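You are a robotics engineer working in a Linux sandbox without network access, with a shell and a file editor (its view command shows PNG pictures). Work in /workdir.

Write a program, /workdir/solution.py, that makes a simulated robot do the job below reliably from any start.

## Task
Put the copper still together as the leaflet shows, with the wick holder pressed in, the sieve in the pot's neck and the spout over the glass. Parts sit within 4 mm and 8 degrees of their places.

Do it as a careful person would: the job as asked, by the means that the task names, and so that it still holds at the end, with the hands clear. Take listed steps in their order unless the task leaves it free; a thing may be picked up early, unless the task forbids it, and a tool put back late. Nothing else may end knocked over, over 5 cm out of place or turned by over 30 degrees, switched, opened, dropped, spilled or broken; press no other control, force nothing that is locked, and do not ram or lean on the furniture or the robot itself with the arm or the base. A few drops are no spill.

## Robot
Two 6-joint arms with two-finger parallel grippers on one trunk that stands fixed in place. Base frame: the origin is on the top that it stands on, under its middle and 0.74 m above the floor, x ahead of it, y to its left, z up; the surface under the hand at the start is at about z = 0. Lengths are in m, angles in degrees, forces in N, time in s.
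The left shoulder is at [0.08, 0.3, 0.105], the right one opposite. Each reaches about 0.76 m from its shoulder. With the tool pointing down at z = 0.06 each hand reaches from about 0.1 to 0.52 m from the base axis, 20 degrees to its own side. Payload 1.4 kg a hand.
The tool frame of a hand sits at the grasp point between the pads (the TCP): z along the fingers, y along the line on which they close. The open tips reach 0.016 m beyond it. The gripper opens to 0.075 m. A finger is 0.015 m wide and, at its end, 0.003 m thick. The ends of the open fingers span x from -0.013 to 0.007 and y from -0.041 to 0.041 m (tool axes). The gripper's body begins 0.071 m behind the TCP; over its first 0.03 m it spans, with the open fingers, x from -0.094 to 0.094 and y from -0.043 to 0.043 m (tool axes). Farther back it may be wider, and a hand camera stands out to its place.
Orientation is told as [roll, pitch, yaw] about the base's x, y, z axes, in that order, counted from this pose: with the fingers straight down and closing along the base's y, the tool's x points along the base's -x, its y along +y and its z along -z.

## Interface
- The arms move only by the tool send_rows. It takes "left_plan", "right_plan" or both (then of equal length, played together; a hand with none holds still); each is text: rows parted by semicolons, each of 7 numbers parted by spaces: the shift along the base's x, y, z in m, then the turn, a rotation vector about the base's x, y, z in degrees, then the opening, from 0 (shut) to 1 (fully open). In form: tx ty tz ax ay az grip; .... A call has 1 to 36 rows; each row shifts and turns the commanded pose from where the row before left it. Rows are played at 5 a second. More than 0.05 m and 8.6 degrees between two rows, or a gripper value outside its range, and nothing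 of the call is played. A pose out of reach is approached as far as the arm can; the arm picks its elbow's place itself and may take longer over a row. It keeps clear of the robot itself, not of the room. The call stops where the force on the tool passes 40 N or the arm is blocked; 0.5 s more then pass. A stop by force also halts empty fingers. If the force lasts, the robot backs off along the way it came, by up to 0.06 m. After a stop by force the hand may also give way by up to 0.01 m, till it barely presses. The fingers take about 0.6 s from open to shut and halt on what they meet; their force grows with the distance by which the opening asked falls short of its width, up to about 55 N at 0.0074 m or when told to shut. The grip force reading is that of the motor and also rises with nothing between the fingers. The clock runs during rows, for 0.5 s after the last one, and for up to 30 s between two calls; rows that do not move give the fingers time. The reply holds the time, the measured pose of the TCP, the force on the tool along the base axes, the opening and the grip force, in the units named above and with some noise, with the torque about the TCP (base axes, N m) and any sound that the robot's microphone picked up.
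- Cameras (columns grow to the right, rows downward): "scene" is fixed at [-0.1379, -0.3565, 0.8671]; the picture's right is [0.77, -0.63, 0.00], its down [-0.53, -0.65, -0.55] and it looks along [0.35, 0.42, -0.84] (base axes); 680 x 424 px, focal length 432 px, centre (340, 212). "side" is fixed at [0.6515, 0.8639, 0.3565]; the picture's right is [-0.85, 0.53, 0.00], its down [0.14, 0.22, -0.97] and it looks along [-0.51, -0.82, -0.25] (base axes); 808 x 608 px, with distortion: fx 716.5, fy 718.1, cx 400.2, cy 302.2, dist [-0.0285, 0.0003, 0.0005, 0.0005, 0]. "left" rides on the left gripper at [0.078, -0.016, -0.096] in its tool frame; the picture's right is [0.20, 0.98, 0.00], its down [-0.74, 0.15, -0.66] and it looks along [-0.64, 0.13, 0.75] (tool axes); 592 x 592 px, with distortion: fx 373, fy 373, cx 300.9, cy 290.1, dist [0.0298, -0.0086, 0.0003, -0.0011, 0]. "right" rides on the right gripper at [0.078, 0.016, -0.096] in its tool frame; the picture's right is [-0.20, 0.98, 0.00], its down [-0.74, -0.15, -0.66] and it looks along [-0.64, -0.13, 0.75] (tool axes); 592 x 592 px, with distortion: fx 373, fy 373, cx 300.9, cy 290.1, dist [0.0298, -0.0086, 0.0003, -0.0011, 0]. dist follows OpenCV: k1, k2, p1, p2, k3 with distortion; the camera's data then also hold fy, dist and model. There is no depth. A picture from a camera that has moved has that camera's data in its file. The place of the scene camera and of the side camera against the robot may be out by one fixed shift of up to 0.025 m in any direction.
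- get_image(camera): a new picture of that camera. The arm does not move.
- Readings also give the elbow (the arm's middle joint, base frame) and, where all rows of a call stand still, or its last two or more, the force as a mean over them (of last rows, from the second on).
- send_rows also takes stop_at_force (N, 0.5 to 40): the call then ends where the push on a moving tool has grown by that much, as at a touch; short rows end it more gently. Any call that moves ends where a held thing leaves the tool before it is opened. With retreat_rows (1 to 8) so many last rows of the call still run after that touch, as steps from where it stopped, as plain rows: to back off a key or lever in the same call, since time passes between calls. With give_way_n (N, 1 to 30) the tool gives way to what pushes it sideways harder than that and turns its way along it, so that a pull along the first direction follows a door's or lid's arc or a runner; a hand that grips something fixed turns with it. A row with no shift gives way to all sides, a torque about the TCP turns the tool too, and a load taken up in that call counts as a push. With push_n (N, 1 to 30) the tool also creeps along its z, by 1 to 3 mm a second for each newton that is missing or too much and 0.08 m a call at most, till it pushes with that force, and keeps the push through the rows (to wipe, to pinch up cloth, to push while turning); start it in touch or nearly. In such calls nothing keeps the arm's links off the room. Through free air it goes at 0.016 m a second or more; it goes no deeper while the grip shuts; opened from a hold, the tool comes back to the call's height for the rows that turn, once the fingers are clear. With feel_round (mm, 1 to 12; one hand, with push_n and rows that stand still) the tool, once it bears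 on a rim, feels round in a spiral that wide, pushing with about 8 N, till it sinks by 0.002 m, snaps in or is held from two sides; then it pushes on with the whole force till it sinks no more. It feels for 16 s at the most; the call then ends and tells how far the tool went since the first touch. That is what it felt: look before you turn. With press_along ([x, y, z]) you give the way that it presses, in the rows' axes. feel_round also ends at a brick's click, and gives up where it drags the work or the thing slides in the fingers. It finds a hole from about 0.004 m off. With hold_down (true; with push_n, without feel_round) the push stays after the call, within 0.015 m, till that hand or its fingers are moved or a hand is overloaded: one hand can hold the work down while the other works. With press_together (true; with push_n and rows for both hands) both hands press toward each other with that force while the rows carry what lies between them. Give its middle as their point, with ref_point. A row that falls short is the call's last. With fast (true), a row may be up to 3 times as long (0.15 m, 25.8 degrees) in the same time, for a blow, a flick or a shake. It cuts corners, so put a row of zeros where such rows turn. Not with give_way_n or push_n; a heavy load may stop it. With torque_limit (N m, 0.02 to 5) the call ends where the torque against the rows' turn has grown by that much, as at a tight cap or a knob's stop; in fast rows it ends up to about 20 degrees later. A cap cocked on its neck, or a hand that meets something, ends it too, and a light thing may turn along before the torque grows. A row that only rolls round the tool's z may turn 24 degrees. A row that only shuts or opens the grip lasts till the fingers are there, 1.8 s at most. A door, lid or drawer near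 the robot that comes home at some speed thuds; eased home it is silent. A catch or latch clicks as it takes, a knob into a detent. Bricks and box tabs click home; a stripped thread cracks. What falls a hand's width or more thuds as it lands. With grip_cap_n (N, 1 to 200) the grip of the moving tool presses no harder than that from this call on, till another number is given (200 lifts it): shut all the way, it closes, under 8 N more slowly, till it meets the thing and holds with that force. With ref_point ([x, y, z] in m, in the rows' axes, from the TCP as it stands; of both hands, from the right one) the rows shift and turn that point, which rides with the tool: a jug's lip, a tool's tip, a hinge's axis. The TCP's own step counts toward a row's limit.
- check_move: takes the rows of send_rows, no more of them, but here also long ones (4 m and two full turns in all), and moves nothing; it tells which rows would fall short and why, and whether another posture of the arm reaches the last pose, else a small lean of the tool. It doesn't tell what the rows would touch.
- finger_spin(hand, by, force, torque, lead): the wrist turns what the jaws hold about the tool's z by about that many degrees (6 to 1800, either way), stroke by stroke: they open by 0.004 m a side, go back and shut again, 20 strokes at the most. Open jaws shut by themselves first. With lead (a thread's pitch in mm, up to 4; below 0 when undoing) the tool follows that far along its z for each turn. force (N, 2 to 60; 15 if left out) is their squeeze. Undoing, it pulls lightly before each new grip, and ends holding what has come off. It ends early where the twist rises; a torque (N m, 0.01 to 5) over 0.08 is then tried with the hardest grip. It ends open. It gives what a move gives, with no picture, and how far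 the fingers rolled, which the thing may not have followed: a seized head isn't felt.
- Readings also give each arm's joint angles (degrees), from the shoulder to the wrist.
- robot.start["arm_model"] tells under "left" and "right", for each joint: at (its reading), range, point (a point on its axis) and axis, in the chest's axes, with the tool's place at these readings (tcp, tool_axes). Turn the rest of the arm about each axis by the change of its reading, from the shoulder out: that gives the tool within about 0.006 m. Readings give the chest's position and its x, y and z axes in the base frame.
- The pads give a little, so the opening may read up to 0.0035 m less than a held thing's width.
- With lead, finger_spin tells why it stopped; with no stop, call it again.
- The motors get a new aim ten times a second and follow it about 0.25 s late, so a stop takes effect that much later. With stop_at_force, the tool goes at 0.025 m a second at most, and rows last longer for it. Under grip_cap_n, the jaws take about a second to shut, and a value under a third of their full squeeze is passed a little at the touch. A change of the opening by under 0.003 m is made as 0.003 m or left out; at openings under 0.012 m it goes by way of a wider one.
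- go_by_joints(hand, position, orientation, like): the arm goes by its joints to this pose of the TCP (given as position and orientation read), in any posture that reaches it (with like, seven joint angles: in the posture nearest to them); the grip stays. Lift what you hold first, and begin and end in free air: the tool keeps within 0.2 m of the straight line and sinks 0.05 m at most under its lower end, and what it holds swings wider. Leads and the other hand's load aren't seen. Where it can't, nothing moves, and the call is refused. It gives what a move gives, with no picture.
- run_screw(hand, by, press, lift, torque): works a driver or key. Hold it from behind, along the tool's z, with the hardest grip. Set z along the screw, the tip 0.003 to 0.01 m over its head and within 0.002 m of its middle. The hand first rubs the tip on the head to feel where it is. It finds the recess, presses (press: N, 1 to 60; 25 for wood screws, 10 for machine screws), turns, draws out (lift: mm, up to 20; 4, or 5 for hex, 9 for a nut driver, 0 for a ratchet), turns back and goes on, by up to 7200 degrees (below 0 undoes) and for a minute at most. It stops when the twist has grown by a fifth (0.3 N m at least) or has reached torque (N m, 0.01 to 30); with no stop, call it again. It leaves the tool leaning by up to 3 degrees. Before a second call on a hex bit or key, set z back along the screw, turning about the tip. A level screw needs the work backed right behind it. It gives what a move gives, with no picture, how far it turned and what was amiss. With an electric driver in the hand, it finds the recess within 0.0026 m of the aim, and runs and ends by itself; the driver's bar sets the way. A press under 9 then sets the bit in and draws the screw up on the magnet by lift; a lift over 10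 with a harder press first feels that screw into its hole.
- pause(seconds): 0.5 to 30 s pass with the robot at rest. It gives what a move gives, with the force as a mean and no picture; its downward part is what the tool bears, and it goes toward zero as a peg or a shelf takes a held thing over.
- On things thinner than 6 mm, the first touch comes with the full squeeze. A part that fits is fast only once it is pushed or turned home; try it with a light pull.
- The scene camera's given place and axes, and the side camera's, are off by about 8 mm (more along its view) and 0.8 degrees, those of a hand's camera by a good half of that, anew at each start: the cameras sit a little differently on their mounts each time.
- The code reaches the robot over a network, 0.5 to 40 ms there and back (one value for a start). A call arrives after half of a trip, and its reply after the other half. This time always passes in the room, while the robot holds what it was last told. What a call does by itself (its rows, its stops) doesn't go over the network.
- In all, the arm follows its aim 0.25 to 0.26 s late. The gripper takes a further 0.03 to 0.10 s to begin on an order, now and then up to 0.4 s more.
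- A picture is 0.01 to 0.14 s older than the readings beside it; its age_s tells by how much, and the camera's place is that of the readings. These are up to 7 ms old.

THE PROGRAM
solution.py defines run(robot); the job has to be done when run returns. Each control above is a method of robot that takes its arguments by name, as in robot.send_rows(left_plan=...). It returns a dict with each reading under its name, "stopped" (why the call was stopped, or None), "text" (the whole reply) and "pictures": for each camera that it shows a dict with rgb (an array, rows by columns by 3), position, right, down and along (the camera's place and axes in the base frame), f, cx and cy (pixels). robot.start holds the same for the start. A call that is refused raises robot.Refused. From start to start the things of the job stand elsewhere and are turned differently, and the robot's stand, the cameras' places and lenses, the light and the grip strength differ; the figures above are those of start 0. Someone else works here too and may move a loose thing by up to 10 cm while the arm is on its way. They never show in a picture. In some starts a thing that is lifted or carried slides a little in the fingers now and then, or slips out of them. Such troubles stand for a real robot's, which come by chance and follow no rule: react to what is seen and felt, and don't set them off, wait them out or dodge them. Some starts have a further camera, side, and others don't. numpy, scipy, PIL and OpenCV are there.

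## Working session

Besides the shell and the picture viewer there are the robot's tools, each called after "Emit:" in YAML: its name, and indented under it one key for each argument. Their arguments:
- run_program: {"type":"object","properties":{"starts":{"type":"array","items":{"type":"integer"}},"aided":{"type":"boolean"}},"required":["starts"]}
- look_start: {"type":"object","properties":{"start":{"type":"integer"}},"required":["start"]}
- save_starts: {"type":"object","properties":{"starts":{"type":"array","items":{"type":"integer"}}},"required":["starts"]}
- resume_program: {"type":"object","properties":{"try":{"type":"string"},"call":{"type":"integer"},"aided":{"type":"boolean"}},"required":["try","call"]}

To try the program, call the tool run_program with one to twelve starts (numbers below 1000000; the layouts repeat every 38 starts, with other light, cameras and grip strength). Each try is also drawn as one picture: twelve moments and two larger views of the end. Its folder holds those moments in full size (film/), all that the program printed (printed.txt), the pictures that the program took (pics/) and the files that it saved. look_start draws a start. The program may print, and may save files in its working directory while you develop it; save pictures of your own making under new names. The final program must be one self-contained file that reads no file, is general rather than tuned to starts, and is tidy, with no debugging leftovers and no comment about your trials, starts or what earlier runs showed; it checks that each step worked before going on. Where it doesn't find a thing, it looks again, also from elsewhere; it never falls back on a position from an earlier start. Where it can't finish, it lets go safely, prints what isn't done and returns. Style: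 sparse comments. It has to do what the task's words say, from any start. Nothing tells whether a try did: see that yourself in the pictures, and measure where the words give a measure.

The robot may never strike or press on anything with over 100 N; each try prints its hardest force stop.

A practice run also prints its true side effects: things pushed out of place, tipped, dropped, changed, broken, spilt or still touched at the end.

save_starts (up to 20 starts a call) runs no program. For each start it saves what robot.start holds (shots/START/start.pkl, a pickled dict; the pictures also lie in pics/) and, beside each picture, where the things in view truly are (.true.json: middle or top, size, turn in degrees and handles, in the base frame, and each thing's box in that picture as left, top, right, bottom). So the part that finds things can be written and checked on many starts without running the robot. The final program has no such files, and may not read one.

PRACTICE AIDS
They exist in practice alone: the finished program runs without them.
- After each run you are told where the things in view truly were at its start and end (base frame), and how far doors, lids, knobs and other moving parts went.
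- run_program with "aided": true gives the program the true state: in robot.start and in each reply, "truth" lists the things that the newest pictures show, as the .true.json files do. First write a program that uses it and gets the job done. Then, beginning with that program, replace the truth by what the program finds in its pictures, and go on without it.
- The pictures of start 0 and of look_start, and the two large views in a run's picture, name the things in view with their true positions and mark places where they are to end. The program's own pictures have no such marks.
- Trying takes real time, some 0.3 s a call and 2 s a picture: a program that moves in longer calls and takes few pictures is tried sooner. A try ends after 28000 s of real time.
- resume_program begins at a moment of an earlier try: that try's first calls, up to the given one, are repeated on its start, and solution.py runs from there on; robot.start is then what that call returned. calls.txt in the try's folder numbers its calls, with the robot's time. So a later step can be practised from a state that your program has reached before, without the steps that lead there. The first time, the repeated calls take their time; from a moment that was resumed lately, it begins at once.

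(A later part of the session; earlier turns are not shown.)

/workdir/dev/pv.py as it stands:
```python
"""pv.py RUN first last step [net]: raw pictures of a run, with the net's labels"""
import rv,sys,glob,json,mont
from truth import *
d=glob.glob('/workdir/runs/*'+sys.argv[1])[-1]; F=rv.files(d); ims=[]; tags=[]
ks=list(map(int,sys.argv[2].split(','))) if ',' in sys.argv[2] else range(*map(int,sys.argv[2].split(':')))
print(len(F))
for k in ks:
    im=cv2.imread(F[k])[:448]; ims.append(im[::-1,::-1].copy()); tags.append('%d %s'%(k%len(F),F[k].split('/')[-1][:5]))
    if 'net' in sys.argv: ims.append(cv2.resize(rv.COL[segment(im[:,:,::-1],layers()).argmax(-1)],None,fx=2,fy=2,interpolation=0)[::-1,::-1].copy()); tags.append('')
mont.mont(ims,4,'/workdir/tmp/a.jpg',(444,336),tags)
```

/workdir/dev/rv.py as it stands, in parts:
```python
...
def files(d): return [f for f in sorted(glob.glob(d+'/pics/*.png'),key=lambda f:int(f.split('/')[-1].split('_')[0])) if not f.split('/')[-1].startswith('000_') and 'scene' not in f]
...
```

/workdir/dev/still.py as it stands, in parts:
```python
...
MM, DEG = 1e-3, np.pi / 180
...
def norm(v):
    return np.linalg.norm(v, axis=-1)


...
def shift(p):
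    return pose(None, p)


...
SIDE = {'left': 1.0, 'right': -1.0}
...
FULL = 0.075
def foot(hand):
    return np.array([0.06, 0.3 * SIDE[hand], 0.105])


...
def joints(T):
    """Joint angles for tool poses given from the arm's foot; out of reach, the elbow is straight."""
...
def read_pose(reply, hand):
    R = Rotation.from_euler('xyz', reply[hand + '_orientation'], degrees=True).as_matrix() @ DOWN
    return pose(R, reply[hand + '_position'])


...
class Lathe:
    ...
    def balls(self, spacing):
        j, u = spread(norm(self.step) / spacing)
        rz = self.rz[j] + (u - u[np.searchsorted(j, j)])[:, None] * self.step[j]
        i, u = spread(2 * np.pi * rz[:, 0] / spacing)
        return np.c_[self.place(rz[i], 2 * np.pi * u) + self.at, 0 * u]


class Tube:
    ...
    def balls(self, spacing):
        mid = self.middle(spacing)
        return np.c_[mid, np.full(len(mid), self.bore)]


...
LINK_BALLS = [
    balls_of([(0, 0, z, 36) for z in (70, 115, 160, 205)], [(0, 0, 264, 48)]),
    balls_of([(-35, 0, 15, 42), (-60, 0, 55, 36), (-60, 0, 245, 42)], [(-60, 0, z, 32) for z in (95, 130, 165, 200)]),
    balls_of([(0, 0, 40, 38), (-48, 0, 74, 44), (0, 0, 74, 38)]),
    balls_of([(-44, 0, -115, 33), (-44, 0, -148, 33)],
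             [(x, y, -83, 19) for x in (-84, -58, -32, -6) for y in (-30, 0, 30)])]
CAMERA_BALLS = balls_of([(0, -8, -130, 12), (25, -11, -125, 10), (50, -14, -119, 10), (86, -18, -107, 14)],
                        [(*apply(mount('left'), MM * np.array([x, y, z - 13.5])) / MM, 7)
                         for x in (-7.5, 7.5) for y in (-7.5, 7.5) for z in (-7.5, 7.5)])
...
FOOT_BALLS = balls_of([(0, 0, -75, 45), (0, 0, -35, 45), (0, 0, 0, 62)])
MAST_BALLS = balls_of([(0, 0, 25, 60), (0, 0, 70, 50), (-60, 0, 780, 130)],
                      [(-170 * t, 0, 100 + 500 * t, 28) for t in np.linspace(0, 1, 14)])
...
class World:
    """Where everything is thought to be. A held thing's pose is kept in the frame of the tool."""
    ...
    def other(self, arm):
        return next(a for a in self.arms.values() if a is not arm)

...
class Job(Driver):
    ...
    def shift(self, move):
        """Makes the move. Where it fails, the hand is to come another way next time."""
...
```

```bash
cd /workdir; cat src/h_plan.py; sed -n '/places to look from/,$p' src/d_world.py
```

```text
from g_sight import *


# ---------------------------------------------------------------- where the parts belong

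# What each part sits on, where on it, and how far it is let down into it (mm).
SEATS = {
    'burner': ('board', (0, 0, 20), 7),
    'wick': ('burner', (0, 0, 20.8), 9.2),
    'trivet': ('board', (0, 0, 20), 12),
    'pot': ('trivet', (0, 0, 60.2), 7.7),
    'sieve': ('pot', (0, 0, 71), 18.7),
    'column': ('pot', (0, 0, 78.3), 11.6),
    'dome': ('column', (0, 0, 45), 11.8),
    'glass': ('board', (196, 0, 20), 5),
    'pail': ('board', (130, 0, 70), 14),
    'coil': ('pail', (0, 0, 2.5), 30.5),
    'pipe': ('dome', (0, 0, -19.2), 12),
    'thermometer': ('pipe', (0, 0, 116.5), 16.2),
}
FOLDS = {'trivet': 3, 'pail': 1, 'pipe': 1}
NECK, CUP = 74 * MM * UP, 122 * MM * UP


def seat(world, name):
    base, at, _ = SEATS[name]
    p = apply(world.where(base), np.array(at) * MM)
    if name != 'pipe':
        return shift(p) @ spin(2, heading(world.where('board')))
    neck, cup = apply(world.where('dome'), NECK), apply(world.where('coil'), CUP)
    way = unit((cup - neck) * [1, 1, 0])
    spare = (cup - neck) @ way - 130 * MM
    return shift(np.r_[neck[:2], p[2]] + 0.3 * spare * way) @ spin(2, np.arctan2(way[1], way[0]))


def headroom(name):
    """How far above its seat the part is clear of everything."""
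    return (87.2 if name == 'coil' else SEATS[name][2]) * MM


def turned_like(name, T, model):
    """T turned about its axis to the model's heading, as far as the part's symmetry allows."""
    angle = heading(inv(T) @ model)
    pitch = 2 * np.pi / FOLDS[name] if name in FOLDS else 1e-6
    return T @ spin(2, pitch * np.round(angle / pitch))


def unrolled(name, T):
    if name in FOLDS:
        return T
    return pose((spin(2, np.arctan2(T[1, 2], T[0, 2])) @ spin(1, tilt(T)))[:3, :3], T[:3, 3])


# ---------------------------------------------------------------- grips

Zone = namedtuple('Zone', 'width spots cost frame wall turns', defaults=(0, np.eye(4), 0, (0,)))
Grips = namedtuple('Grips', 'frames widths depths costs grace')
BACK, LIFT = 45 * MM, 25 * MM


def on_arc(index):
    path = SHAPES['pipe'].solids[2].path
    way = path[index + 1] - path[index - 1]
    return shift(path[index]) @ spin(1, np.arctan2(way[0], way[2]))


def askew(name):
    """Zones in which the jaws take a small turned part by two opposite corners."""
    rz = SHAPES[name].solids[0].rz
    rz = np.r_[rz, rz * [-1, 1]]
    for angle in DEG * np.arange(15, 91, 15):
        along = rz @ [np.cos(angle), np.sin(angle)]
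        a, b = rz[along > along.max() - 1e-6].mean(0), rz[along < along.min() + 1e-6].mean(0)
        if np.ptp(along) > 0.88 * norm(a - b):
            yield Zone(np.ptp(along) / MM, [(0, 11.5)], 3, shift([0, *(a + b) / 2]) @ spin(0, angle))


# The jaws close across the z axis of a zone's frame, or across a wall round it.
# A spot is a height along that axis and how far beyond the TCP it is held (mm).
ZONES = {
    'burner': [Zone(47.8, [(14, 8), (15, 11), (17, 11), (10, 3)])],
    'wick': [Zone(22, [(15, 11), (18, 11), (17, 8)]), *askew('wick')],
    'trivet': [Zone(10.2, [(63, 3)], wall=42.8, turns=range(0, 120, 15)),
               Zone(7.2, [(35, 6)], 3, shift([0, 0.043, 0]), turns=range(0, 360, 30)),
               *(Zone(9.8, [(0, 4)], 3, spin(2, a * DEG) @ shift([0.0428, 0, 0.063]) @ spin(0, np.pi / 2), turns=(0, 180))
                 for a in (0, 30, 60))],
    'pot': [Zone(48, [(81, 0), (83, 6), (80, 10)])],
    'sieve': [Zone(12.2, [(29, 4), (30, 9), (32, 11)]), Zone(39.6, [(1.2, 10)], 3)],
    'column': [Zone(47.8, [(42, 0), (44, 7), (30, 0)])],
    'dome': [Zone(19, [(67, 4), (68, 9)]), Zone(58.8, [(29, 2)], 2)],
    'glass': [Zone(39.8, [(27, 0), (29, 6), (20, 3)])],
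    'pail': [Zone(3.9, [(83, 7)], wall=35.5, turns=range(0, 360, 15)), Zone(71, [(62, 5)], 1, turns=range(0, 360, 15))],
    'coil': [Zone(18, [(102.5, 8), (105, 10), (108, 4)]), Zone(50.6, [(62, -3), (62, 6)], 2), Zone(10, [(22, 8)], 4)],
    'pipe': [*(Zone(9.6, [(0, depth)], cost, on_arc(k), turns=range(0, 360, 30))
               for k, cost in ((12, 0.5), (17, 0), (22, 0.2)) for depth in (2, 12.5)),
             *(Zone(9.6, [(0, 12.5)], 2.5, on_arc(k), turns=(90, 270)) for k in (7, 28, 33)),
             Zone(12.2, [(122, 4), (122, 11)], 1.5, turns=range(0, 360, 30))],
    'thermometer': [Zone(29.8, [(24.7, 3), (24.7, 8), (23, 11.5), (21, 12)]), *askew('thermometer')],
}
PAD = np.array([(x, 0, z) for z in np.arange(15.5, -35, -4)
                for x in np.linspace(0.71 * z - 16, 6.5, int(7 - z / 5))]) * MM


@cache
def grips(name):
    """The tool's poses in the part's frame at which the hand fits round it."""
    shape, arm, found = SHAPES[name], Arm('left'), []
    rolls = spin(2, np.arange(6) * np.pi / 3 if name == 'coil' else np.zeros(1))

    def distance(frames, points):
        points = apply(frames, points)
        return np.min([shape.distance(apply(T, points.reshape(-1, 3))) for T in rolls], 0).reshape(points.shape[:2])

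    for zone in ZONES[name]:
        leans = np.arange(-180, 180, 15 if name == 'pipe' or zone.cost > 2 else 7.5)
        height, depth, side, turn, lean = np.array([(*spot, side, turn, lean) for spot in zone.spots for turn in zone.turns
                                                    for side in {zone.wall, -zone.wall} for lean in leans]).T
        frames = (zone.frame @ spin(2, turn * DEG) @ shift(np.c_[0 * side, side, height] * MM) @ spin(1, lean * DEG)
                  @ pose(DOWN) @ shift(np.c_[4 * (side != 0), 0 * side, -depth] * MM))
        width = zone.width * MM
        gap = min(width + (22 if zone.wall else 16) * MM, FULL)
        balls, pads = arm.hand_balls(gap), PAD + [0, width / 2 + (3.5 if zone.wall else 0.8) * MM, 0]
        ok, least = np.ones(len(frames), bool), np.where(balls[:, 3] < 11 * MM, min(4 * MM, (gap - width) / 3), 8 * MM)
        for back in (0, 0.012, 0.025):
            ok[ok] = (distance(frames[ok] @ shift(-back * UP), balls[:, :3]) - balls[:, 3] > least).all(1)
        ok[ok] = distance(frames[ok], np.r_[pads, pads * [1, -1, 1]]).min(1) > 0
        v = apply(inv(frames @ arm.lens()), [[0, 0, 0]])[:, 0]
        unseen = np.clip(abs(v[:, 1] / np.maximum(v[:, 2], MM) + 0.2) - 0.4, 0, 0.6)
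        unseen += 3 * (name == 'column') * (abs(unit((frames @ arm.lens())[:, :3, 3] - shape.centre)[:, 2]) > 0.88)
        cost = zone.cost + 0.5 * (depth / 11) ** 2 + unseen + (lean / (30 if zone.wall else 150)) ** 2
        found.append([frames[ok], np.full(ok.sum(), width), depth[ok] * MM, cost[ok], np.zeros(ok.sum())])
    return Grips(*map(np.concatenate, zip(*found)))


# ---------------------------------------------------------------- plans

Move = namedtuple('Move', 'name arm width gap depth take leave lay_by')
Care = namedtuple('Care', 'play clearance room')
EASY, TIGHT, GRAZING = Care(14 * MM, 4 * MM, 3 * DEG), Care(8 * MM, 2 * MM, 2 * DEG), Care(4 * MM, -2.5 * MM, 1.5 * DEG)
LAYS = {name: [spin(1, angle * DEG) for angle in {'wick': (0, 90), 'coil': (90,), 'thermometer': (57, 90, 100)}.get(name, (0,))]
        for name in PARTS}
LAYS['pipe'] = attitudes('pipe', [94])
UNDERSIDE = np.r_[LINK_BALLS[3], CAMERA_BALLS, FINGER_BALLS[[0, 1, -6]]]


def opening(width, care):
    return min(max(width, 10 * MM) + care.play, FULL)


def stations(arm, tools, lift):
    """The postures at the part, drawn back from it, and raised."""
    return arm.solve(np.array([tools, tools @ shift(-BACK * UP), shift(lift * UP) @ tools]))


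class Place:
    """A pose of a part, and what it costs each arm to hold it there with each grip and turn."""

    def __init__(self, world, name, T, lift, choice, care, without=()):
        self.world, self.lift, self.choice, self.care, self.without = world, lift, choice, care, [name, *without]
        count = FOLDS.get(name, 24 if abs(T[2, 2]) > 0.99 else 48)
        self.turned, self.centre = T @ spin(2, np.arange(count) * 2 * np.pi / count), apply(T, SHAPES[name].centre)
        self.cost, self.checked = np.full((2, len(choice.frames), count), np.inf, np.float32), [False, False]
        rows = np.einsum('tj,gjk->gtk', self.turned[:, 2], choice.frames)
        low = rows[..., :3] @ UNDERSIDE[:, :3].T + rows[..., 3:] - UNDERSIDE[:, 3]
        low[..., -3:] -= abs(rows[..., 1:2]) * choice.widths[:, None, None] / 2
        grip, turn = np.nonzero(low.min(-1) > -3 * MM * choice.grace[:, None])
        tools = self.turned[turn] @ choice.frames[grip]
        for k, arm in enumerate(world.arms.values()):
            reach = norm(tools[:, :2, 3] - foot(arm.hand)[:2])
            near = np.flatnonzero(reach < 0.76)
            near = near[room(arm.solve(tools[near])) > 0]
            spare = room(stations(arm, tools[near], lift)).min(0)
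            cost = 2 * np.maximum(1 - spare / (15 * DEG), 0) ** 2 + (reach[near] / 0.5) ** 2
            failures = sum(apart(tools[near], tried) < 0.018 for tried in world.shunned[arm.hand] if len(near))
            cost += np.where(failures < (99 if care is GRAZING else 3), 4 * failures, np.inf)
            self.cost[k, grip[near], turn[near]] = np.where(spare > care.room * (1 - choice.grace[grip[near]]), cost, np.inf)
        self.best = self.cost.min(2)
        points = apply(shift(LIFT / 2 * UP) @ T, SHAPES[name].balls[:, :3])
        if (world.gaps(points, SHAPES[name].balls[:, 3], [*self.without, *FIXTURES, *earlier(name)], table=False) < -MM).any():
            self.best, self.checked = self.best + np.inf, [True, True]

    def check(self, k):
        """Adds the cost of coming close to other things, and of having them in front of the camera."""
        arm = list(self.world.arms.values())[k]
        for width in np.unique(self.choice.widths):
            grip, turn = np.nonzero(np.isfinite(self.cost[k]) & (self.choice.widths == width)[:, None])
            tools = self.turned[turn] @ self.choice.frames[grip]
            at, back, raised = stations(arm, tools, self.lift)
            spare, least = np.full(len(at), FAR), self.care.clearance - 6 * MM * self.choice.grace[grip]
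            for q in (at, back, (at + back) / 2, raised):
                for some in np.array_split(np.flatnonzero(spare > least), len(at) // 300 + 1):
                    if len(some):
                        spare[some] = np.minimum(spare[some], self.world.clearance(
                            arm, q[some], opening(width, self.care), self.without, alone=True, tips=2.5))
            cost = 3 * np.maximum(1 - spare / 0.022, 0) ** 2 + np.maximum(2 - spare / MM, 0)
            sight = apply(tools, np.linspace(arm.lens()[:3, 3], PADS, 5)[1:4])
            cost += 2.5 * (self.world.gaps(np.hstack([sight, sight + LIFT * UP]), 0, self.without) < 4 * MM).any(1)
            self.cost[k, grip, turn] += np.where(spare > least, cost, np.inf)
        self.best, self.checked[k] = self.cost.min(2), True

    def checked_best(self):
        for k in (0, 1):
            if not self.checked[k]:
                self.check(k)
        return self.best

    def tool(self, k, grip):
        return self.turned[self.cost[k, grip].argmin()] @ self.choice.frames[grip]


def earlier(name):
    return PARTS[:PARTS.index(name)]


def lay_bys(world, name, count, avoid):
    """Poses on free parts of the table, clear of some points, in which the part can be put down."""
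    grid = apply(world.where('board'), np.mgrid[-0.48:0.6:0.015, -0.27:0.33:0.015, 0.005:0.006].reshape(3, -1).T)
    taken = np.min([world.gaps(grid + z * UP, 0, [name], table=False) for z in (0, 0.025, 0.055)], 0) < 8 * MM
    taken |= ~world.on_table(grid, -0.03)
    cells, shape, lays = grid[~taken, :2], SHAPES[name], LAYS[name]
    if len(avoid) and world.holder(name) and lowest(name, rested := world.rested[name]) < 5 * MM:
        lays = [*lays, pose(rested[:3, :3])] if abs(tilt(np.array(lays)) - tilt(rested)).min() > 10 * DEG else lays
    reach = np.sort([norm(cells - foot(hand)[:2]) for hand in SIDE], 0)
    free = np.min([cKDTree(grid[taken, :2]).query(cells)[0], reach[0] - 0.11, norm(cells) - 0.08], 0)
    worth = 10 * np.minimum(free, 0.11) - 4 * abs(reach[0] - 0.35) - 3 * np.maximum(reach[1] - 0.45, 0)
    size = max(norm(apply(R, shape.balls[:, :3] - shape.centre)[:, :2]).max() for R in lays)
    worth[(free < size + 0.01) | (reach[0] < 0.17)] = -np.inf
    for point in avoid:
        worth[norm(cells - point[:2]) < size + 0.13] = -np.inf
    found = []
    for _ in range(count):
        if worth.max() == -np.inf:
            break
        cell = cells[worth.argmax()]
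        worth[norm(cells - cell) < 0.28 / np.sqrt(count)] = -np.inf
        for R in lays:
            for yaw in np.arange(0, 360 / FOLDS.get(name, 1), 30 if name in FOLDS or abs(R[2, 2]) < 0.999 else 360):
                T = spin(2, yaw * DEG) @ R
                found.append(shift([*cell - apply(T, shape.centre)[:2], -lowest(name, T)]) @ T)
    return found


def cheapest(places, goals, in_hand, price):
    """The cheapest moves to one of the first places, each as (from, arm, grip, to), and their cost."""
    costs, legs, source, best = np.array([place.best for place in places]), [], None, ([], np.inf)
    for _ in range(4):
        down = (in_hand + costs).reshape(len(places), -1)
        legs.append((down.argmin(1), source))
        if down[:goals].min() < best[1]:
            moves, to = [], down[:goals].min(1).argmin()
            for how, origin in legs[::-1]:
                k, grip = divmod(how[to], costs.shape[2])
                moves.insert(0, (None if origin is None else origin[k, grip], k, grip, to))
                to = moves[0][0]
            best = moves, down[:goals].min()
        up = down.min(1)[:, None, None] + costs + price
        up[:goals] = np.inf
        source, in_hand = up.argmin(0), up.min(0)
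    return best


def hands_apart(arms, frames, widths, care):
    """Whether two hands fit round one part together, and each can draw back from it."""
    a, b = (np.r_[arm.hand_balls(width), arm.hand_balls(opening(width, care))] for arm, width in zip(arms, widths))
    between = shift(np.array([0, 0.02, 0])[:, None] * UP) @ inv(frames[0]) @ frames[1] @ shift(-np.array([0, 0, 0.02])[:, None] * UP)
    return separation(apply(between, b[:, :3]), 1.4 * b[:, 3], a[:, :3], 1.4 * a[:, 3]).min() > care.clearance / 2


def meeting(world, name, arms, frames, care, rng):
    """The cost of the best pose in mid-air at which both arms can hold the part with these grips, and that pose."""
    T = pose(Rotation.random(1500, rng).as_matrix(), rng.uniform([0.12, -0.3, 0.08], [0.5, 0.3, 0.28], (1500, 3)))
    T = T[world.on_table(T[:, :3, 3], -0.05)] @ shift(-SHAPES[name].centre)
    for arm, frame in zip(arms, frames):
        T = T[room(arm.solve(T @ frame)) > 2 * care.room]
    q = [arm.solve(T @ frame @ shift(-np.array([0, BACK])[:, None, None] * UP)) for arm, frame in zip(arms, frames)]
    spare, shape = np.minimum(*map(room, q)).min(0), SHAPES[name].balls
    if not len(T):
        return np.inf, None
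    (a, ra), (b, rb) = (arm.balls(postures[0], FULL) for arm, postures in zip(arms, q))
    links_end = sum(map(len, LINK_BALLS[:3]))
    clear = np.min([separation(a, ra, b[:, :links_end], rb[:links_end]), separation(b, rb, a[:, :links_end], ra[:links_end]),
                    world.gaps(apply(T, shape[:, :3]), shape[:, 3], [name]).min(1),
                    *(world.clearance(arm, some, FULL, [name], alone=True) for arm, both in zip(arms, q) for some in both)], 0)
    cost = 3 * np.maximum(1 - spare / (20 * DEG), 0) ** 2 + 3 * np.maximum(1 - clear / FAR, 0) ** 2 + 5 * T[:, 2, 3]
    cost[(spare < 2 * care.room) | (clear < 0.02)] = np.inf
    return cost.min(), T[cost.argmin()]


def hand_over(world, name, choice, care, holding, finishing, rng):
    """A pass from hand to hand, given what each grip costs before and after it: the giver, both grips and both tools' poses."""
    arms, count, found = list(world.arms.values()), FOLDS.get(name, 24), []
    cost = holding[:, :, None] + finishing[::-1, None]
    if cost.min() == np.inf:
        return None
    odds = np.exp((cost.min() - cost) / 2).ravel()
    for k, i, j in zip(*np.unravel_index(rng.choice(len(odds), 2000, p=odds / odds.sum()), cost.shape)):
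        pair, frames = (arms[k], arms[1 - k]), (choice.frames[i], spin(2, 2 * np.pi * rng.integers(count) / count) @ choice.frames[j])
        if frames[0][:3, 2] @ frames[1][:3, 2] < 0.4 and hands_apart(pair, frames, choice.widths[[i, j]], care):
            found.append((*meeting(world, name, pair, frames, care, rng), k, i, j, frames))
        if len(found) > 150 or sum(option[0] < np.inf for option in found) > 15:
            break
    price, T, k, i, j, frames = min(found, key=lambda option: option[0] + cost[option[2:5]], default=[np.inf] * 6)
    return (k, i, j, T @ frames[0], T @ frames[1]) if price < np.inf else None


def plan(world, name, care, without=(), avoid=(), rng=None):
    """The first move on the part's way to its seat, or else to a place clear of the points to avoid. With rng, by a hand-over."""
    arms, holder, choice = list(world.arms.values()), world.holder(name), grips(name)
    price, start, found = choice.costs + 4, None, (None, np.inf)

    def move(k, grip, take, leave, lay_by):
        return Move(name, arms[k], choice.widths[grip], opening(choice.widths[grip], care), choice.depths[grip], take, leave, lay_by)

    if holder:
        choice = Grips(*(np.r_[a, [b]] for a, b in zip(choice, (inv(world.poses[name]), holder.gap + MM, 0, 0, 1))))
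        price = np.r_[price, np.inf]
    else:
        start = Place(world, name, unrolled(name, world.where(name)), LIFT, choice, care, without)
        if start.checked_best().min() == np.inf:
            return None
    in_hand = np.full((2, len(price)), np.inf) if holder else start.best + price
    if holder:
        in_hand[arms.index(holder), -1] = 6
    places = [] if len(avoid) else [Place(world, name, seat(world, name), headroom(name) + 0.015, choice, care, without)]
    if rng:
        places += [Place(world, name, T, LIFT, choice, care) for T in lay_bys(world, name, 6, ()) if T[2, 2] > 0.999]
        finishing = np.min([place.checked_best() + 8 * (place is not places[0]) for place in places], 0) + price
        if not (way := hand_over(world, name, choice, care, in_hand, finishing, rng)):
            return None
        k, i, j, giving, taking = way
        return move(1 - k, j, taking, giving, True) if holder else move(k, i, start.tool(k, i), giving, True)
    for count, enough in ((0, 12), (6, 19), (24, np.inf)):
        places += [Place(world, name, T, LIFT, choice, care, without) for T in lay_bys(world, name, count, avoid)]
        while places:
            moves, cost = cheapest(places, len(places) if len(avoid) else 1, in_hand, price)
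            open_points = [(places[j], k) for i, k, _, to in moves for j in (i, to) if j is not None and not places[j].checked[k]]
            if moves and not open_points:
                _, k, grip, to = moves[0]
                found = move(k, grip, start and start.tool(k, grip), places[to].tool(k, grip), to > 0 or len(avoid) > 0), cost
            if not open_points:
                break
            open_points[0][0].check(open_points[0][1])
        if found[1] < enough:
            break
    return found[0]


def next_move(world, name, stow, rng):
    """The next move with this part or with another that is in its way, or None. To stow is to put a load down."""
    loads = [arm.load for arm in world.arms.values() if arm.load]
    points = world.where('board')[None, :3, 3] if name in loads else np.array([world.centre(name), seat(world, name)[:3, 3]])

    def attempt(part, without=(), aside=False):
        avoid = points if aside or part != name else ()
        for chance in (None,) if len(avoid) else (None, rng):
            for care in (EASY, TIGHT):
                if move := plan(world, part, care, without, avoid, chance):
                    return move

    for aside in (stow, not stow) if loads else (stow,):
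        if move := attempt(loads[0] if loads else name, aside=aside):
            return move
    loose = [part for part in PARTS[PARTS.index(name) + 1:] if part in world.poses and not loads]
    nearness = {part: norm(apply(world.where(part), SHAPES[part].balls[:, :3])[:, None, :2] - points[:, :2]).min() for part in loose}
    loose = [part for part in sorted(loose, key=nearness.get) if nearness[part] < 0.16]
    for count in range(1, len(loose) + 1):
        if attempt(name, loose[:count]):
            for part in loose[count - 1::-1]:
                if move := attempt(part):
                    return move
    for avoid in ((), points)[::-1 if stow else 1]:
        if move := plan(world, loads[0] if loads else name, GRAZING, (), avoid):
            return move
    return None


COLLAR, PROUD, STRADDLE, PUSH = 20.8 * MM, 12 * MM, 10 * MM, 32


def plan_press(world, name):
    """The arm, and the tool's pose from the top of the part, for a push with the fingertips."""
    yaw, lean = DEG * np.mgrid[0:360:15, -40:31:10].reshape(2, -1)
    frames = spin(2, yaw) @ spin(1, lean) @ pose(DOWN) @ shift(np.c_[5 * np.sign(lean), 0 * lean, 0 * lean - 15.5] * MM)
    tools, options = shift(apply(world.where(name), [0, 0, COLLAR])) @ frames, []
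    for arm in world.arms.values():
        q = arm.solve(shift(np.array([-0.05, 0, BACK])[:, None, None] * UP) @ tools)
        spare = np.min([world.clearance(arm, some, STRADDLE, [name], alone=True) for some in q[1:]], 0)
        cost = (lean / 0.5) ** 2 + norm(tools[:, :2, 3] - foot(arm.hand)[:2]) - np.minimum(room(q).min(0), 0.2) * 5
        cost[(room(q).min(0) < 2 * DEG) | (spare < 4 * MM)] = np.inf
        options.append((cost.min(), arm, frames[cost.argmin()]))
    cost, arm, frame = min(options, key=lambda option: option[0])
    if cost == np.inf:
        raise Trouble(f'no way to press the {name}')
    return arm, frame
# ---------------------------------------------------------------- places to look from

def choose_view(world, arm, points, weights, spans, unlike, rng):
    """The posture that shows most of the weighted points at about their distances, not along the given lines, and its worth."""
    count, other = 6000, world.other(arm)
    picks = rng.choice(len(points), count, p=weights / weights.sum())
    bearing = np.arctan2(*(points[picks] - foot(arm.hand))[:, 1::-1].T)
    turn, pitch, roll = (rng.normal(0, 1, (3, count)).T * [0.7, 0.45, 0.9] + [0, 0.4, 0]).T
    camera = spin(2, bearing + turn) @ spin(1, -pitch) @ pose(DOWN) @ spin(2, roll) @ arm.lens()
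    sight = unit(np.c_[rng.uniform(-0.25, 0.25, count), rng.uniform(-0.45, -0.25, count), np.ones(count)])
    sight = (camera[:, :3, :3] @ sight[..., None])[..., 0]
    camera[:, :3, 3] = points[picks] - sight * (spans[picks] * rng.uniform(0.7, 1.4, count))[:, None]
    q = arm.solve(camera @ inv(arm.lens()))
    q = q[(room(q) > 0.06) & (sight[:, 2] < -0.2)][:1200]
    q = q[arm.height(q) > world.cruise() + 5 * MM][:400]
    if not len(q):
        return 0, None
    cameras = arm.tool(q) @ arm.lens()
    shown = quality(cameras, points, spans)
    for lines in [*unlike, unit(points - (other.tool() @ other.lens())[:3, 3])] if other.load else unlike:
        shown *= 1.1 - dot(unit(points - cameras[:, None, :3, 3]), lines) ** 2
    price = 1 + 0.7 * travel(q, arm.q)
    order = np.argsort(-(shown @ weights) / price)[:200]
    order = order[(world.clearances(arm, q[order], arm.gap) > [0.03, 0.045 if other.load else 0.03]).all(1)][:12]
    best, now = (0, None), arm.q
    for k in order:
        some = np.flatnonzero(shown[k])
        arm.q = q[k]
        open_view = unhidden(world, arm, cameras[k, :3, 3], points[some])
        arm.q = now
        best = max(best, ((shown[k] * weights)[some] @ open_view / price[k], q[k]), key=lambda pair: pair[0])
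    return best


def quality(cameras, points, spans):
    """How well each camera shows each point, from 0 to 1, if nothing stands between."""
    v = apply(inv(cameras), points)
    reach, drop = norm(v), cameras[..., 2, 3:] - points[:, 2]
    x, y = np.moveaxis(v[..., :2] / np.maximum(v[..., 2:], MM), -1, 0)
    inside = np.clip(np.minimum(0.76 - abs(x), np.minimum(y + 0.74, -0.02 - y)) / 0.15, 0, 1)
    return inside * np.clip(2 - reach / spans, 0, 1) * np.clip(0.25 + drop / reach, 0, 1)


def unhidden(world, arm, eye, points, without=()):
    rays, reach = unit(points - eye), norm(points - eye)
    return (world.cast(eye, rays, without)[0] > reach - 6 * MM) & ~world.behind_robot(arm, eye, rays, reach)
```

```bash
cd /workdir; grep -n -B6 -A4 'no free way' runs/042_start253/log.txt | cut -c1-200 | head -50; sed -n 103,157p src/a_kin.py
```

```text
390-  inspect sieve
391-  pic 219 c677 r 0.9s pot:0.81/23501 siev:0.00/3354 | pot[13.7 -3.1 -0.4]/0.2(0.0) siev[-172.6  198.2  157.1]/0.0(112.0)
392-  FORGET sieve
393-  pic 220 c679 r 1.1s siev:0.84/2176 | pot[13.7 -3.1 -0.4]/0.2(0.0) siev[12.  -5.3  0.3]/110.4(112.0)
394-  plan sieve right w 40 gap 48 d 10 lay lean 28 67 1.3s
395-  pick sieve 
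396:!! no free way for the right arm
397-ADVANCE sieve call 679 t 1124 cpu 205
398-  plan sieve right w 40 gap 48 d 10 lay lean 28 69 1.4s
399-  pick sieve 
400:!! no free way for the right arm
401-ADVANCE sieve call 679 t 1124 cpu 206
402-  plan sieve right w 40 gap 48 d 10 lay lean 28 65 1.4s
403-  pick sieve 
404:!! no free way for the right arm
405-ADVANCE sieve call 679 t 1124 cpu 208
406-  plan sieve right w 40 gap 48 d 10 lay lean 28 66 1.3s
407-  pick sieve 
408:!! no free way for the right arm
409-ADVANCE sieve call 679 t 1124 cpu 209
410-  plan sieve right w 40 gap 48 d 10 lay lean 28 69 1.3s
411-  pick sieve 
412:!! no free way for the right arm
413-ADVANCE sieve call 679 t 1124 cpu 210
414-  plan sieve right w 40 gap 48 d 10 lay lean 28 81 1.4s
415-  pick sieve 
416:!! no free way for the right arm
417-ADVANCE sieve call 679 t 1124 cpu 212
418-  plan sieve right w 40 gap 48 d 10 lay lean 28 56 1.4s
419-  pick sieve 
420:!! no free way for the right arm
421-ADVANCE sieve call 679 t 1124 cpu 213
422-  plan sieve right w 40 gap 48 d 10 lay lean 28 60 1.4s
423-  pick sieve 
424:!! no free way for the right arm
425-ADVANCE sieve call 679 t 1124 cpu 214
426-  plan sieve right w 40 gap 48 d 10 lay lean 28 49 1.4s
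427-  pick sieve 
428:!! no free way for the right arm
429-ADVANCE sieve call 679 t 1124 cpu 216
430-  plan sieve right w 40 gap 48 d 10 lay lean 28 69 1.4s
431-  pick sieve 
432:!! no free way for the right arm
433-ADVANCE sieve call 679 t 1124 cpu 217
434-  plan sieve right w 40 gap 48 d 10 lay lean 28 67 1.5s
435-  pick sieve 
436:!! no free way for the right arm
437-ADVANCE sieve call 679 t 1124 cpu 219
438-  plan sieve right w 40 gap 48 d 10 lay lean 28 52 1.4s
439-  pick sieve 
# ---------------------------------------------------------------- kinematics

SIDE = {'left': 1.0, 'right': -1.0}
DOWN = np.diag([-1.0, 1.0, -1.0])
UPPER, FORE, FORE_BEND, WRIST, TOOL_Z, TOOL_X = 0.264, 0.25224, 13.76 * DEG, 0.074, 0.1663, 0.044
LIMITS = DEG * np.array([[-145, -80, 42, -88, -80, -118], [145, 110, 165, 88, 80, 118]])
FULL = 0.075


def foot(hand):
    return np.array([0.06, 0.3 * SIDE[hand], 0.105])


def links(q):
    """Frames of the upper arm, forearm, wrist and tool, from the arm's foot."""
    q = np.moveaxis(np.asarray(q, float), -1, 0)
    upper = spin(2, q[0]) @ shift([0.02, 0, 0]) @ spin(1, q[1])
    fore = upper @ shift([0, 0, UPPER]) @ spin(1, q[2])
    wrist = fore @ shift([-FORE * np.sin(FORE_BEND), 0, FORE * np.cos(FORE_BEND)]) @ spin(1, q[3])
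    tool = wrist @ shift([0, 0, WRIST]) @ spin(0, -q[4]) @ spin(2, q[5]) @ shift([TOOL_X, 0, TOOL_Z])
    return upper, fore, wrist, tool


def joints(T):
    """Joint angles for tool poses given from the arm's foot; out of reach, the elbow is straight."""
    x, z = T[..., :3, 0], T[..., :3, 2]
    knuckle = T[..., :3, 3] - TOOL_Z * z - TOOL_X * x
    q0 = np.arctan2(knuckle[..., 1], knuckle[..., 0])
    out = np.stack([np.cos(q0), np.sin(q0), 0 * q0], -1)
    across = np.cross(UP, out)
    pitch = np.arctan2(dot(z, out), z[..., 2]) % (2 * np.pi)
    r, h = dot(knuckle, out) - 0.02 - WRIST * np.sin(pitch), knuckle[..., 2] - WRIST * np.cos(pitch)
    bend = np.arccos(np.clip((r * r + h * h - UPPER ** 2 - FORE ** 2) / (2 * UPPER * FORE), -1, 1))
    q1 = np.arctan2(r, h) - np.arctan2(FORE * np.sin(bend), UPPER + FORE * np.cos(bend))
    x0 = out * np.cos(pitch)[..., None] - UP * np.sin(pitch)[..., None]
    return np.stack([q0, q1, bend + FORE_BEND, pitch - q1 - bend - FORE_BEND,
                     np.arcsin(np.clip(dot(z, across), -1, 1)), np.arctan2(dot(x, np.cross(z, x0)), dot(x, x0))], -1)


def room(q):
    """How far the joints are from their limits and the wrist from the base axis, as an angle."""
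    elbow, pitch = q[..., 1] + q[..., 2], q[..., 1:4].sum(-1)
    out = 0.02 + UPPER * np.sin(q[..., 1]) + FORE * np.sin(elbow - FORE_BEND) + WRIST * np.sin(pitch)
    return np.minimum(np.minimum(q - LIMITS[0], LIMITS[1] - q).min(-1), 4 * (out - 0.06))


def read_pose(reply, hand):
    R = Rotation.from_euler('xyz', reply[hand + '_orientation'], degrees=True).as_matrix() @ DOWN
    return pose(R, reply[hand + '_position'])


def mount(hand):
    s = SIDE[hand]
    u, _, vt = np.linalg.svd([[0.2031 * s, -0.7389, -0.6425], [0.9792, 0.1533 * s, 0.1333 * s], [0, -0.6562, 0.7546]])
    return pose(u @ vt, [0.078, -0.016 * s, -0.096])
```

```bash
cd /workdir/dev; cat > t20.py <<'E'
from still import *
import re,glob,ast
np.set_printoptions(precision=1,suppress=True,linewidth=200)
for h,p,o in (('left',[0.1716,0.1558,0.0606],[-0.4,28.7,178.6]),('right',[0.1205,0.1649,0.0748],[9.3,-44.1,-9.6])):
    print(h,joints(shift(-foot(h))@read_pose({h+'_position':p,h+'_orientation':o},h))/DEG)
E
python3 t20.py; grep -c REACH ../runs/0[34]*/log.txt | grep -v ':0' | tr '\n' ' '
```

```text
left [-92.8 -25.5 148.7  58.   28.7  88.2]
right [ 93.2  43.   60.9  75.7 -44.9  98.9]
../runs/033_start222/log.txt:1 ../runs/033_start225/log.txt:1 ../runs/033_start228/log.txt:1 ../runs/034_start230/log.txt:1 ../runs/042_start260/log.txt:1 ../runs/048_start262/log.txt:1 ../runs/048_start266/log.txt:1 ../runs/049_start268/log.txt:1 ../runs/049_start273/log.txt:1 ../runs/049_start278/log.txt:1 
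```

```bash
cd /workdir/dev; cat > t20.py <<'E'
from still import *
import re,glob,ast
np.set_printoptions(precision=0,suppress=True,linewidth=200)
ev=[('left',[92.7,-25.6,0,148.7,58,118.7,-88.4],'1016 body .004')]
for f in sorted(glob.glob('../runs/*/log.txt')):
    for l in open(f):
        if 'REACH' in l and '[[' in l:
            h=l.split()[1]; J=ast.literal_eval(l[l.index('[['):])
            ev.append((h,J[h=='right'],f[8:20]+' '+l[l.index('(row'):l.index('[[')][8:90]))
w=World()
for h,j,t in ev:
    s=SIDE[h]; q=DEG*np.array([-s*j[0],j[1],j[3],j[4],s*(j[5]-90),-s*j[6]])
    arm=w.arms[h]; out=[]
    for gap in (0.035,FULL):
        P,R=arm.balls(q[None],gap); P=P[0]; up,hand=len(LINK_BALLS[0]),sum(map(len,LINK_BALLS[:3]))
        own=FOOT_BALLS+[*foot(h),0.013]
        def sep(a,ra,b,rb):
            D=norm(a[:,None]-b)-ra[:,None]-rb; i,k=np.unravel_index(D.argmin(),D.shape); return '%4.0f(%d,%d)'%(1e3*D.min(),i,k)
        out+=['mast'+sep(P,R,MAST_BALLS[:,:3],MAST_BALLS[:,3]),'foot'+sep(P[hand:],R[hand:],own[:,:3],own[:,3]),'upper'+sep(P[hand:],R[hand:],P[:up],R[:up]),
          'ofoot'+sep(P,R,FOOT_BALLS[:,:3]+foot(w.other(arm).hand),FOOT_BALLS[:,3])]
    print(h[0],q/DEG,' '.join(out[:4]),t[:12],t[-28:])
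print(len(LINK_BALLS[3]),len(CAMERA_BALLS))
E
python3 t20.py
```

```text
l [-93. -26. 149.  58.  29.  88.] mast  61(13,4) foot  18(2,2) upper  77(1,0) ofoot 310(13,2) 1016 body .0 1016 body .004
l [-63. -24. 135.  72.  -3. -44.] mast 113(86,1) foot  17(45,2) upper  54(13,0) ofoot 339(13,2) 027_start204 by 0.005 m and 1.0 degrees) 
r [ 83.  50.  93. -69. -61.  72.] mast  73(7,1) foot 391(1,2) upper 227(1,4) ofoot   1(39,2) 027_start204 by 0.011 m and 0.0 degrees) 
r [ 88.  -7. 156. -48. -41.  60.] mast  -9(39,1) foot 151(1,2) upper 165(1,0) ofoot 158(42,2) 027_start204 by 0.005 m and 0.0 degrees) 
r [-96. -12. 142.  67.  24.  50.] mast 227(4,9) foot  19(11,2) upper  55(11,0) ofoot 505(0,2) 027_start205 by 0.007 m and 0.0 degrees) 
r [ 89.   6. 128.  77. -19. -25.] mast  11(13,1) foot  40(42,2) upper  29(18,1) ofoot 228(13,2) 027_start206 by 0.007 m and 1.0 degrees) 
l [-94. -20. 146.  57.  29.  87.] mast  44(13,4) foot  33(2,2) upper  86(5,0) ofoot 294(13,2) 028_start218 by 0.003 m and 1.0 degrees) 
l [-94. -21. 146.  57.  29.  86.] mast  46(13,4) foot  33(2,2) upper  86(8,0) ofoot 296(13,2) 028_start218 by 0.004 m and 0.0 degrees) 
l [-71.   4.  53.  51.   3. -65.] mast 125(13,2) foot 402(13,2) upper 222(1,4) ofoot 321(42,2) 028_start219 by 0.023 m and 2.0 degrees) 
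r [108. -28. 143.  70. -38.  97.] mast  58(13,5) foot  12(11,2) upper  62(8,0) ofoot 333(13,2) 028_start220 by 0.007 m and 0.0 degrees) 
r [108. -28. 143.  70. -38.  97.] mast  58(13,5) foot  12(11,2) upper  62(8,0) ofoot 333(13,2) 028_start220 by 0.006 m and 1.0 degrees) 
r [107. -28. 143.  68. -39.  97.] mast  56(13,5) foot  18(11,2) upper  67(8,0) ofoot 330(13,2) 028_start220 by 0.002 m and 3.0 degrees) 
r [114. -26. 138.  80. -34. 106.] mast  60(13,6) foot  13(11,2) upper  50(8,0) ofoot 345(13,2) 028_start220 by 0.013 m and 2.0 degrees) 
r [102. -26. 135.  77. -30. 102.] mast  52(13,6) foot  30(11,2) upper  64(8,0) ofoot 324(13,2) 028_start220 by 0.011 m and 0.0 degrees) 
r [  39.  -25.  142.   74.   36. -106.] mast 129(87,1) foot  12(13,2) upper  55(10,0) ofoot 363(87,2) 028_start220 by 0.005 m and 1.0 degrees) 
r [103. -27. 136.  76. -31.  99.] mast  54(13,6) foot  27(11,2) upper  63(8,0) ofoot 327(13,2) 028_start220 by 0.007 m and 1.0 degrees) 
r [102. -27. 136.  76. -29.  98.] mast  54(13,6) foot  26(11,2) upper  62(8,0) ofoot 326(13,2) 028_start220 by 0.004 m and 0.0 degrees) 
r [102. -26. 136.  76. -30. 100.] mast  52(13,6) foot  27(11,2) upper  63(8,0) ofoot 323(13,2) 028_start220 by 0.008 m and 0.0 degrees) 
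r [102. -32. 138.  73. -30.  87.] mast  66(13,6) foot  18(11,2) upper  59(11,0) ofoot 339(13,2) 028_start220  by 0.01 m and 0.0 degrees) 
r [110. -30. 139.  74. -33.  93.] mast  61(13,6) foot  15(11,2) upper  58(11,0) ofoot 343(13,2) 028_start220 by 0.011 m and 4.0 degrees) 
r [110. -30. 139.  74. -33.  93.] mast  61(13,6) foot  15(11,2) upper  58(11,0) ofoot 343(13,2) 028_start220 by 0.008 m and 3.0 degrees) 
r [110. -30. 139.  74. -33.  93.] mast  61(13,6) foot  15(11,2) upper  58(11,0) ofoot 343(13,2) 028_start220 by 0.008 m and 3.0 degrees) 
r [110. -30. 139.  74. -33.  93.] mast  61(13,6) foot  15(11,2) upper  58(11,0) ofoot 343(13,2) 028_start220 by 0.009 m and 3.0 degrees) 
r [110. -30. 139.  74. -33.  93.] mast  61(13,6) foot  15(11,2) upper  58(11,0) ofoot 343(13,2) 028_start220 by 0.009 m and 3.0 degrees) 
r [110. -30. 139.  74. -33.  93.] mast  61(13,6) foot  15(11,2) upper  58(11,0) ofoot 343(13,2) 028_start220 by 0.009 m and 3.0 degrees) 
r [ 68.   1.  89.  56.   8. -64.] mast 146(19,6) foot 253(18,2) upper 215(1,4) ofoot 235(43,2) 028_start221 by 0.004 m and 3.0 degrees) 
r [ 94.  19.  70.  70.  19. -70.] mast  37(19,7) foot 294(18,2) upper 196(1,4) ofoot 110(68,2) 028_start221 by 0.004 m and 1.0 degrees) 
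l [-58.  13.  74.  66. -25.  55.] mast 206(0,1) foot 256(18,2) upper 201(1,4) ofoot 233(67,2) 028_start221  by 0.01 m and 6.0 degrees) 
l [-58.  13.  74.  66. -25.  55.] mast 206(0,1) foot 256(18,2) upper 201(1,4) ofoot 233(67,2) 028_start221 by 0.016 m and 2.0 degrees) 
l [-116.  -14.  139.   65.   22.   61.] mast  26(13,5) foot  39(11,2) upper  72(11,0) ofoot 310(13,2) 033_start222 by 0.005 m and 1.0 degrees) 
r [-45. -23. 137.  54.  67. 104.] mast 179(4,9) foot  83(2,2) upper 113(2,0) ofoot 486(4,2) 033_start225 t by 0.0 m and 3.0 degrees) 
l [ 76. -18. 132.  72.  -2. -34.] mast 196(4,9) foot  29(45,2) upper  61(23,0) ofoot 487(4,2) 033_start228 by 0.004 m and 0.0 degrees) 
r [ 88. -27. 146.  62.  55. -91.] mast  68(26,1) foot  26(13,2) upper  78(13,0) ofoot 313(13,2) 034_start230 by 0.007 m and 2.0 degrees) 
l [-118.  -14.  139.   67.   22.   59.] mast  33(13,5) foot  35(11,2) upper  66(11,0) ofoot 317(13,2) 042_start260 by 0.008 m and 1.0 degrees) 
r [-120.  -28.  150.   58.   47.  -91.] mast 201(4,8) foot  17(13,2) upper  74(1,0) ofoot 454(4,2) 048_start262 by 0.003 m and 0.0 degrees) 
l [ 91. -35. 152.  41. -55.  64.] mast 137(4,8) foot  40(20,2) upper  93(1,0) ofoot 407(4,2) 048_start266 by 0.004 m and 0.0 degrees) 
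l [-80.   4. 129.  68.  -8. -27.] mast  31(17,1) foot  56(45,2) upper  63(23,0) ofoot 229(13,2) 049_start268 by 0.006 m and 0.0 degrees) 
l [-106.  -18.  146.   60.   30.   91.] mast  35(13,5) foot  21(2,2) upper  77(5,0) ofoot 305(13,2) 049_start273 by 0.007 m and 0.0 degrees) 
r [ 93. -23. 147.  56. -20. -86.] mast  52(13,5) foot  30(7,2) upper  85(10,0) ofoot 300(13,2) 049_start278 by 0.004 m and 0.0 degrees) 
r [-88.  -3. 139.  72.  46. -91.] mast 246(0,1) foot  29(13,2) upper  65(13,0) ofoot 517(0,2) 050_start281 by 0.004 m and 0.0 degrees) 
l [-82.  41.  71.  43.  38. -56.] mast 104(4,7) foot 371(13,2) upper 228(1,4) ofoot  44(26,2) 050_start285 by 0.004 m and 0.0 degrees) 
14 12
```

```bash
cd /workdir/dev; python3 - <<'E'
import glob,rv
F=rv.files(glob.glob('/workdir/runs/052_start1023')[0]); print(len(F))
E
python3 pv.py 052_start1023 104:168:4
```

```text
216
216
```

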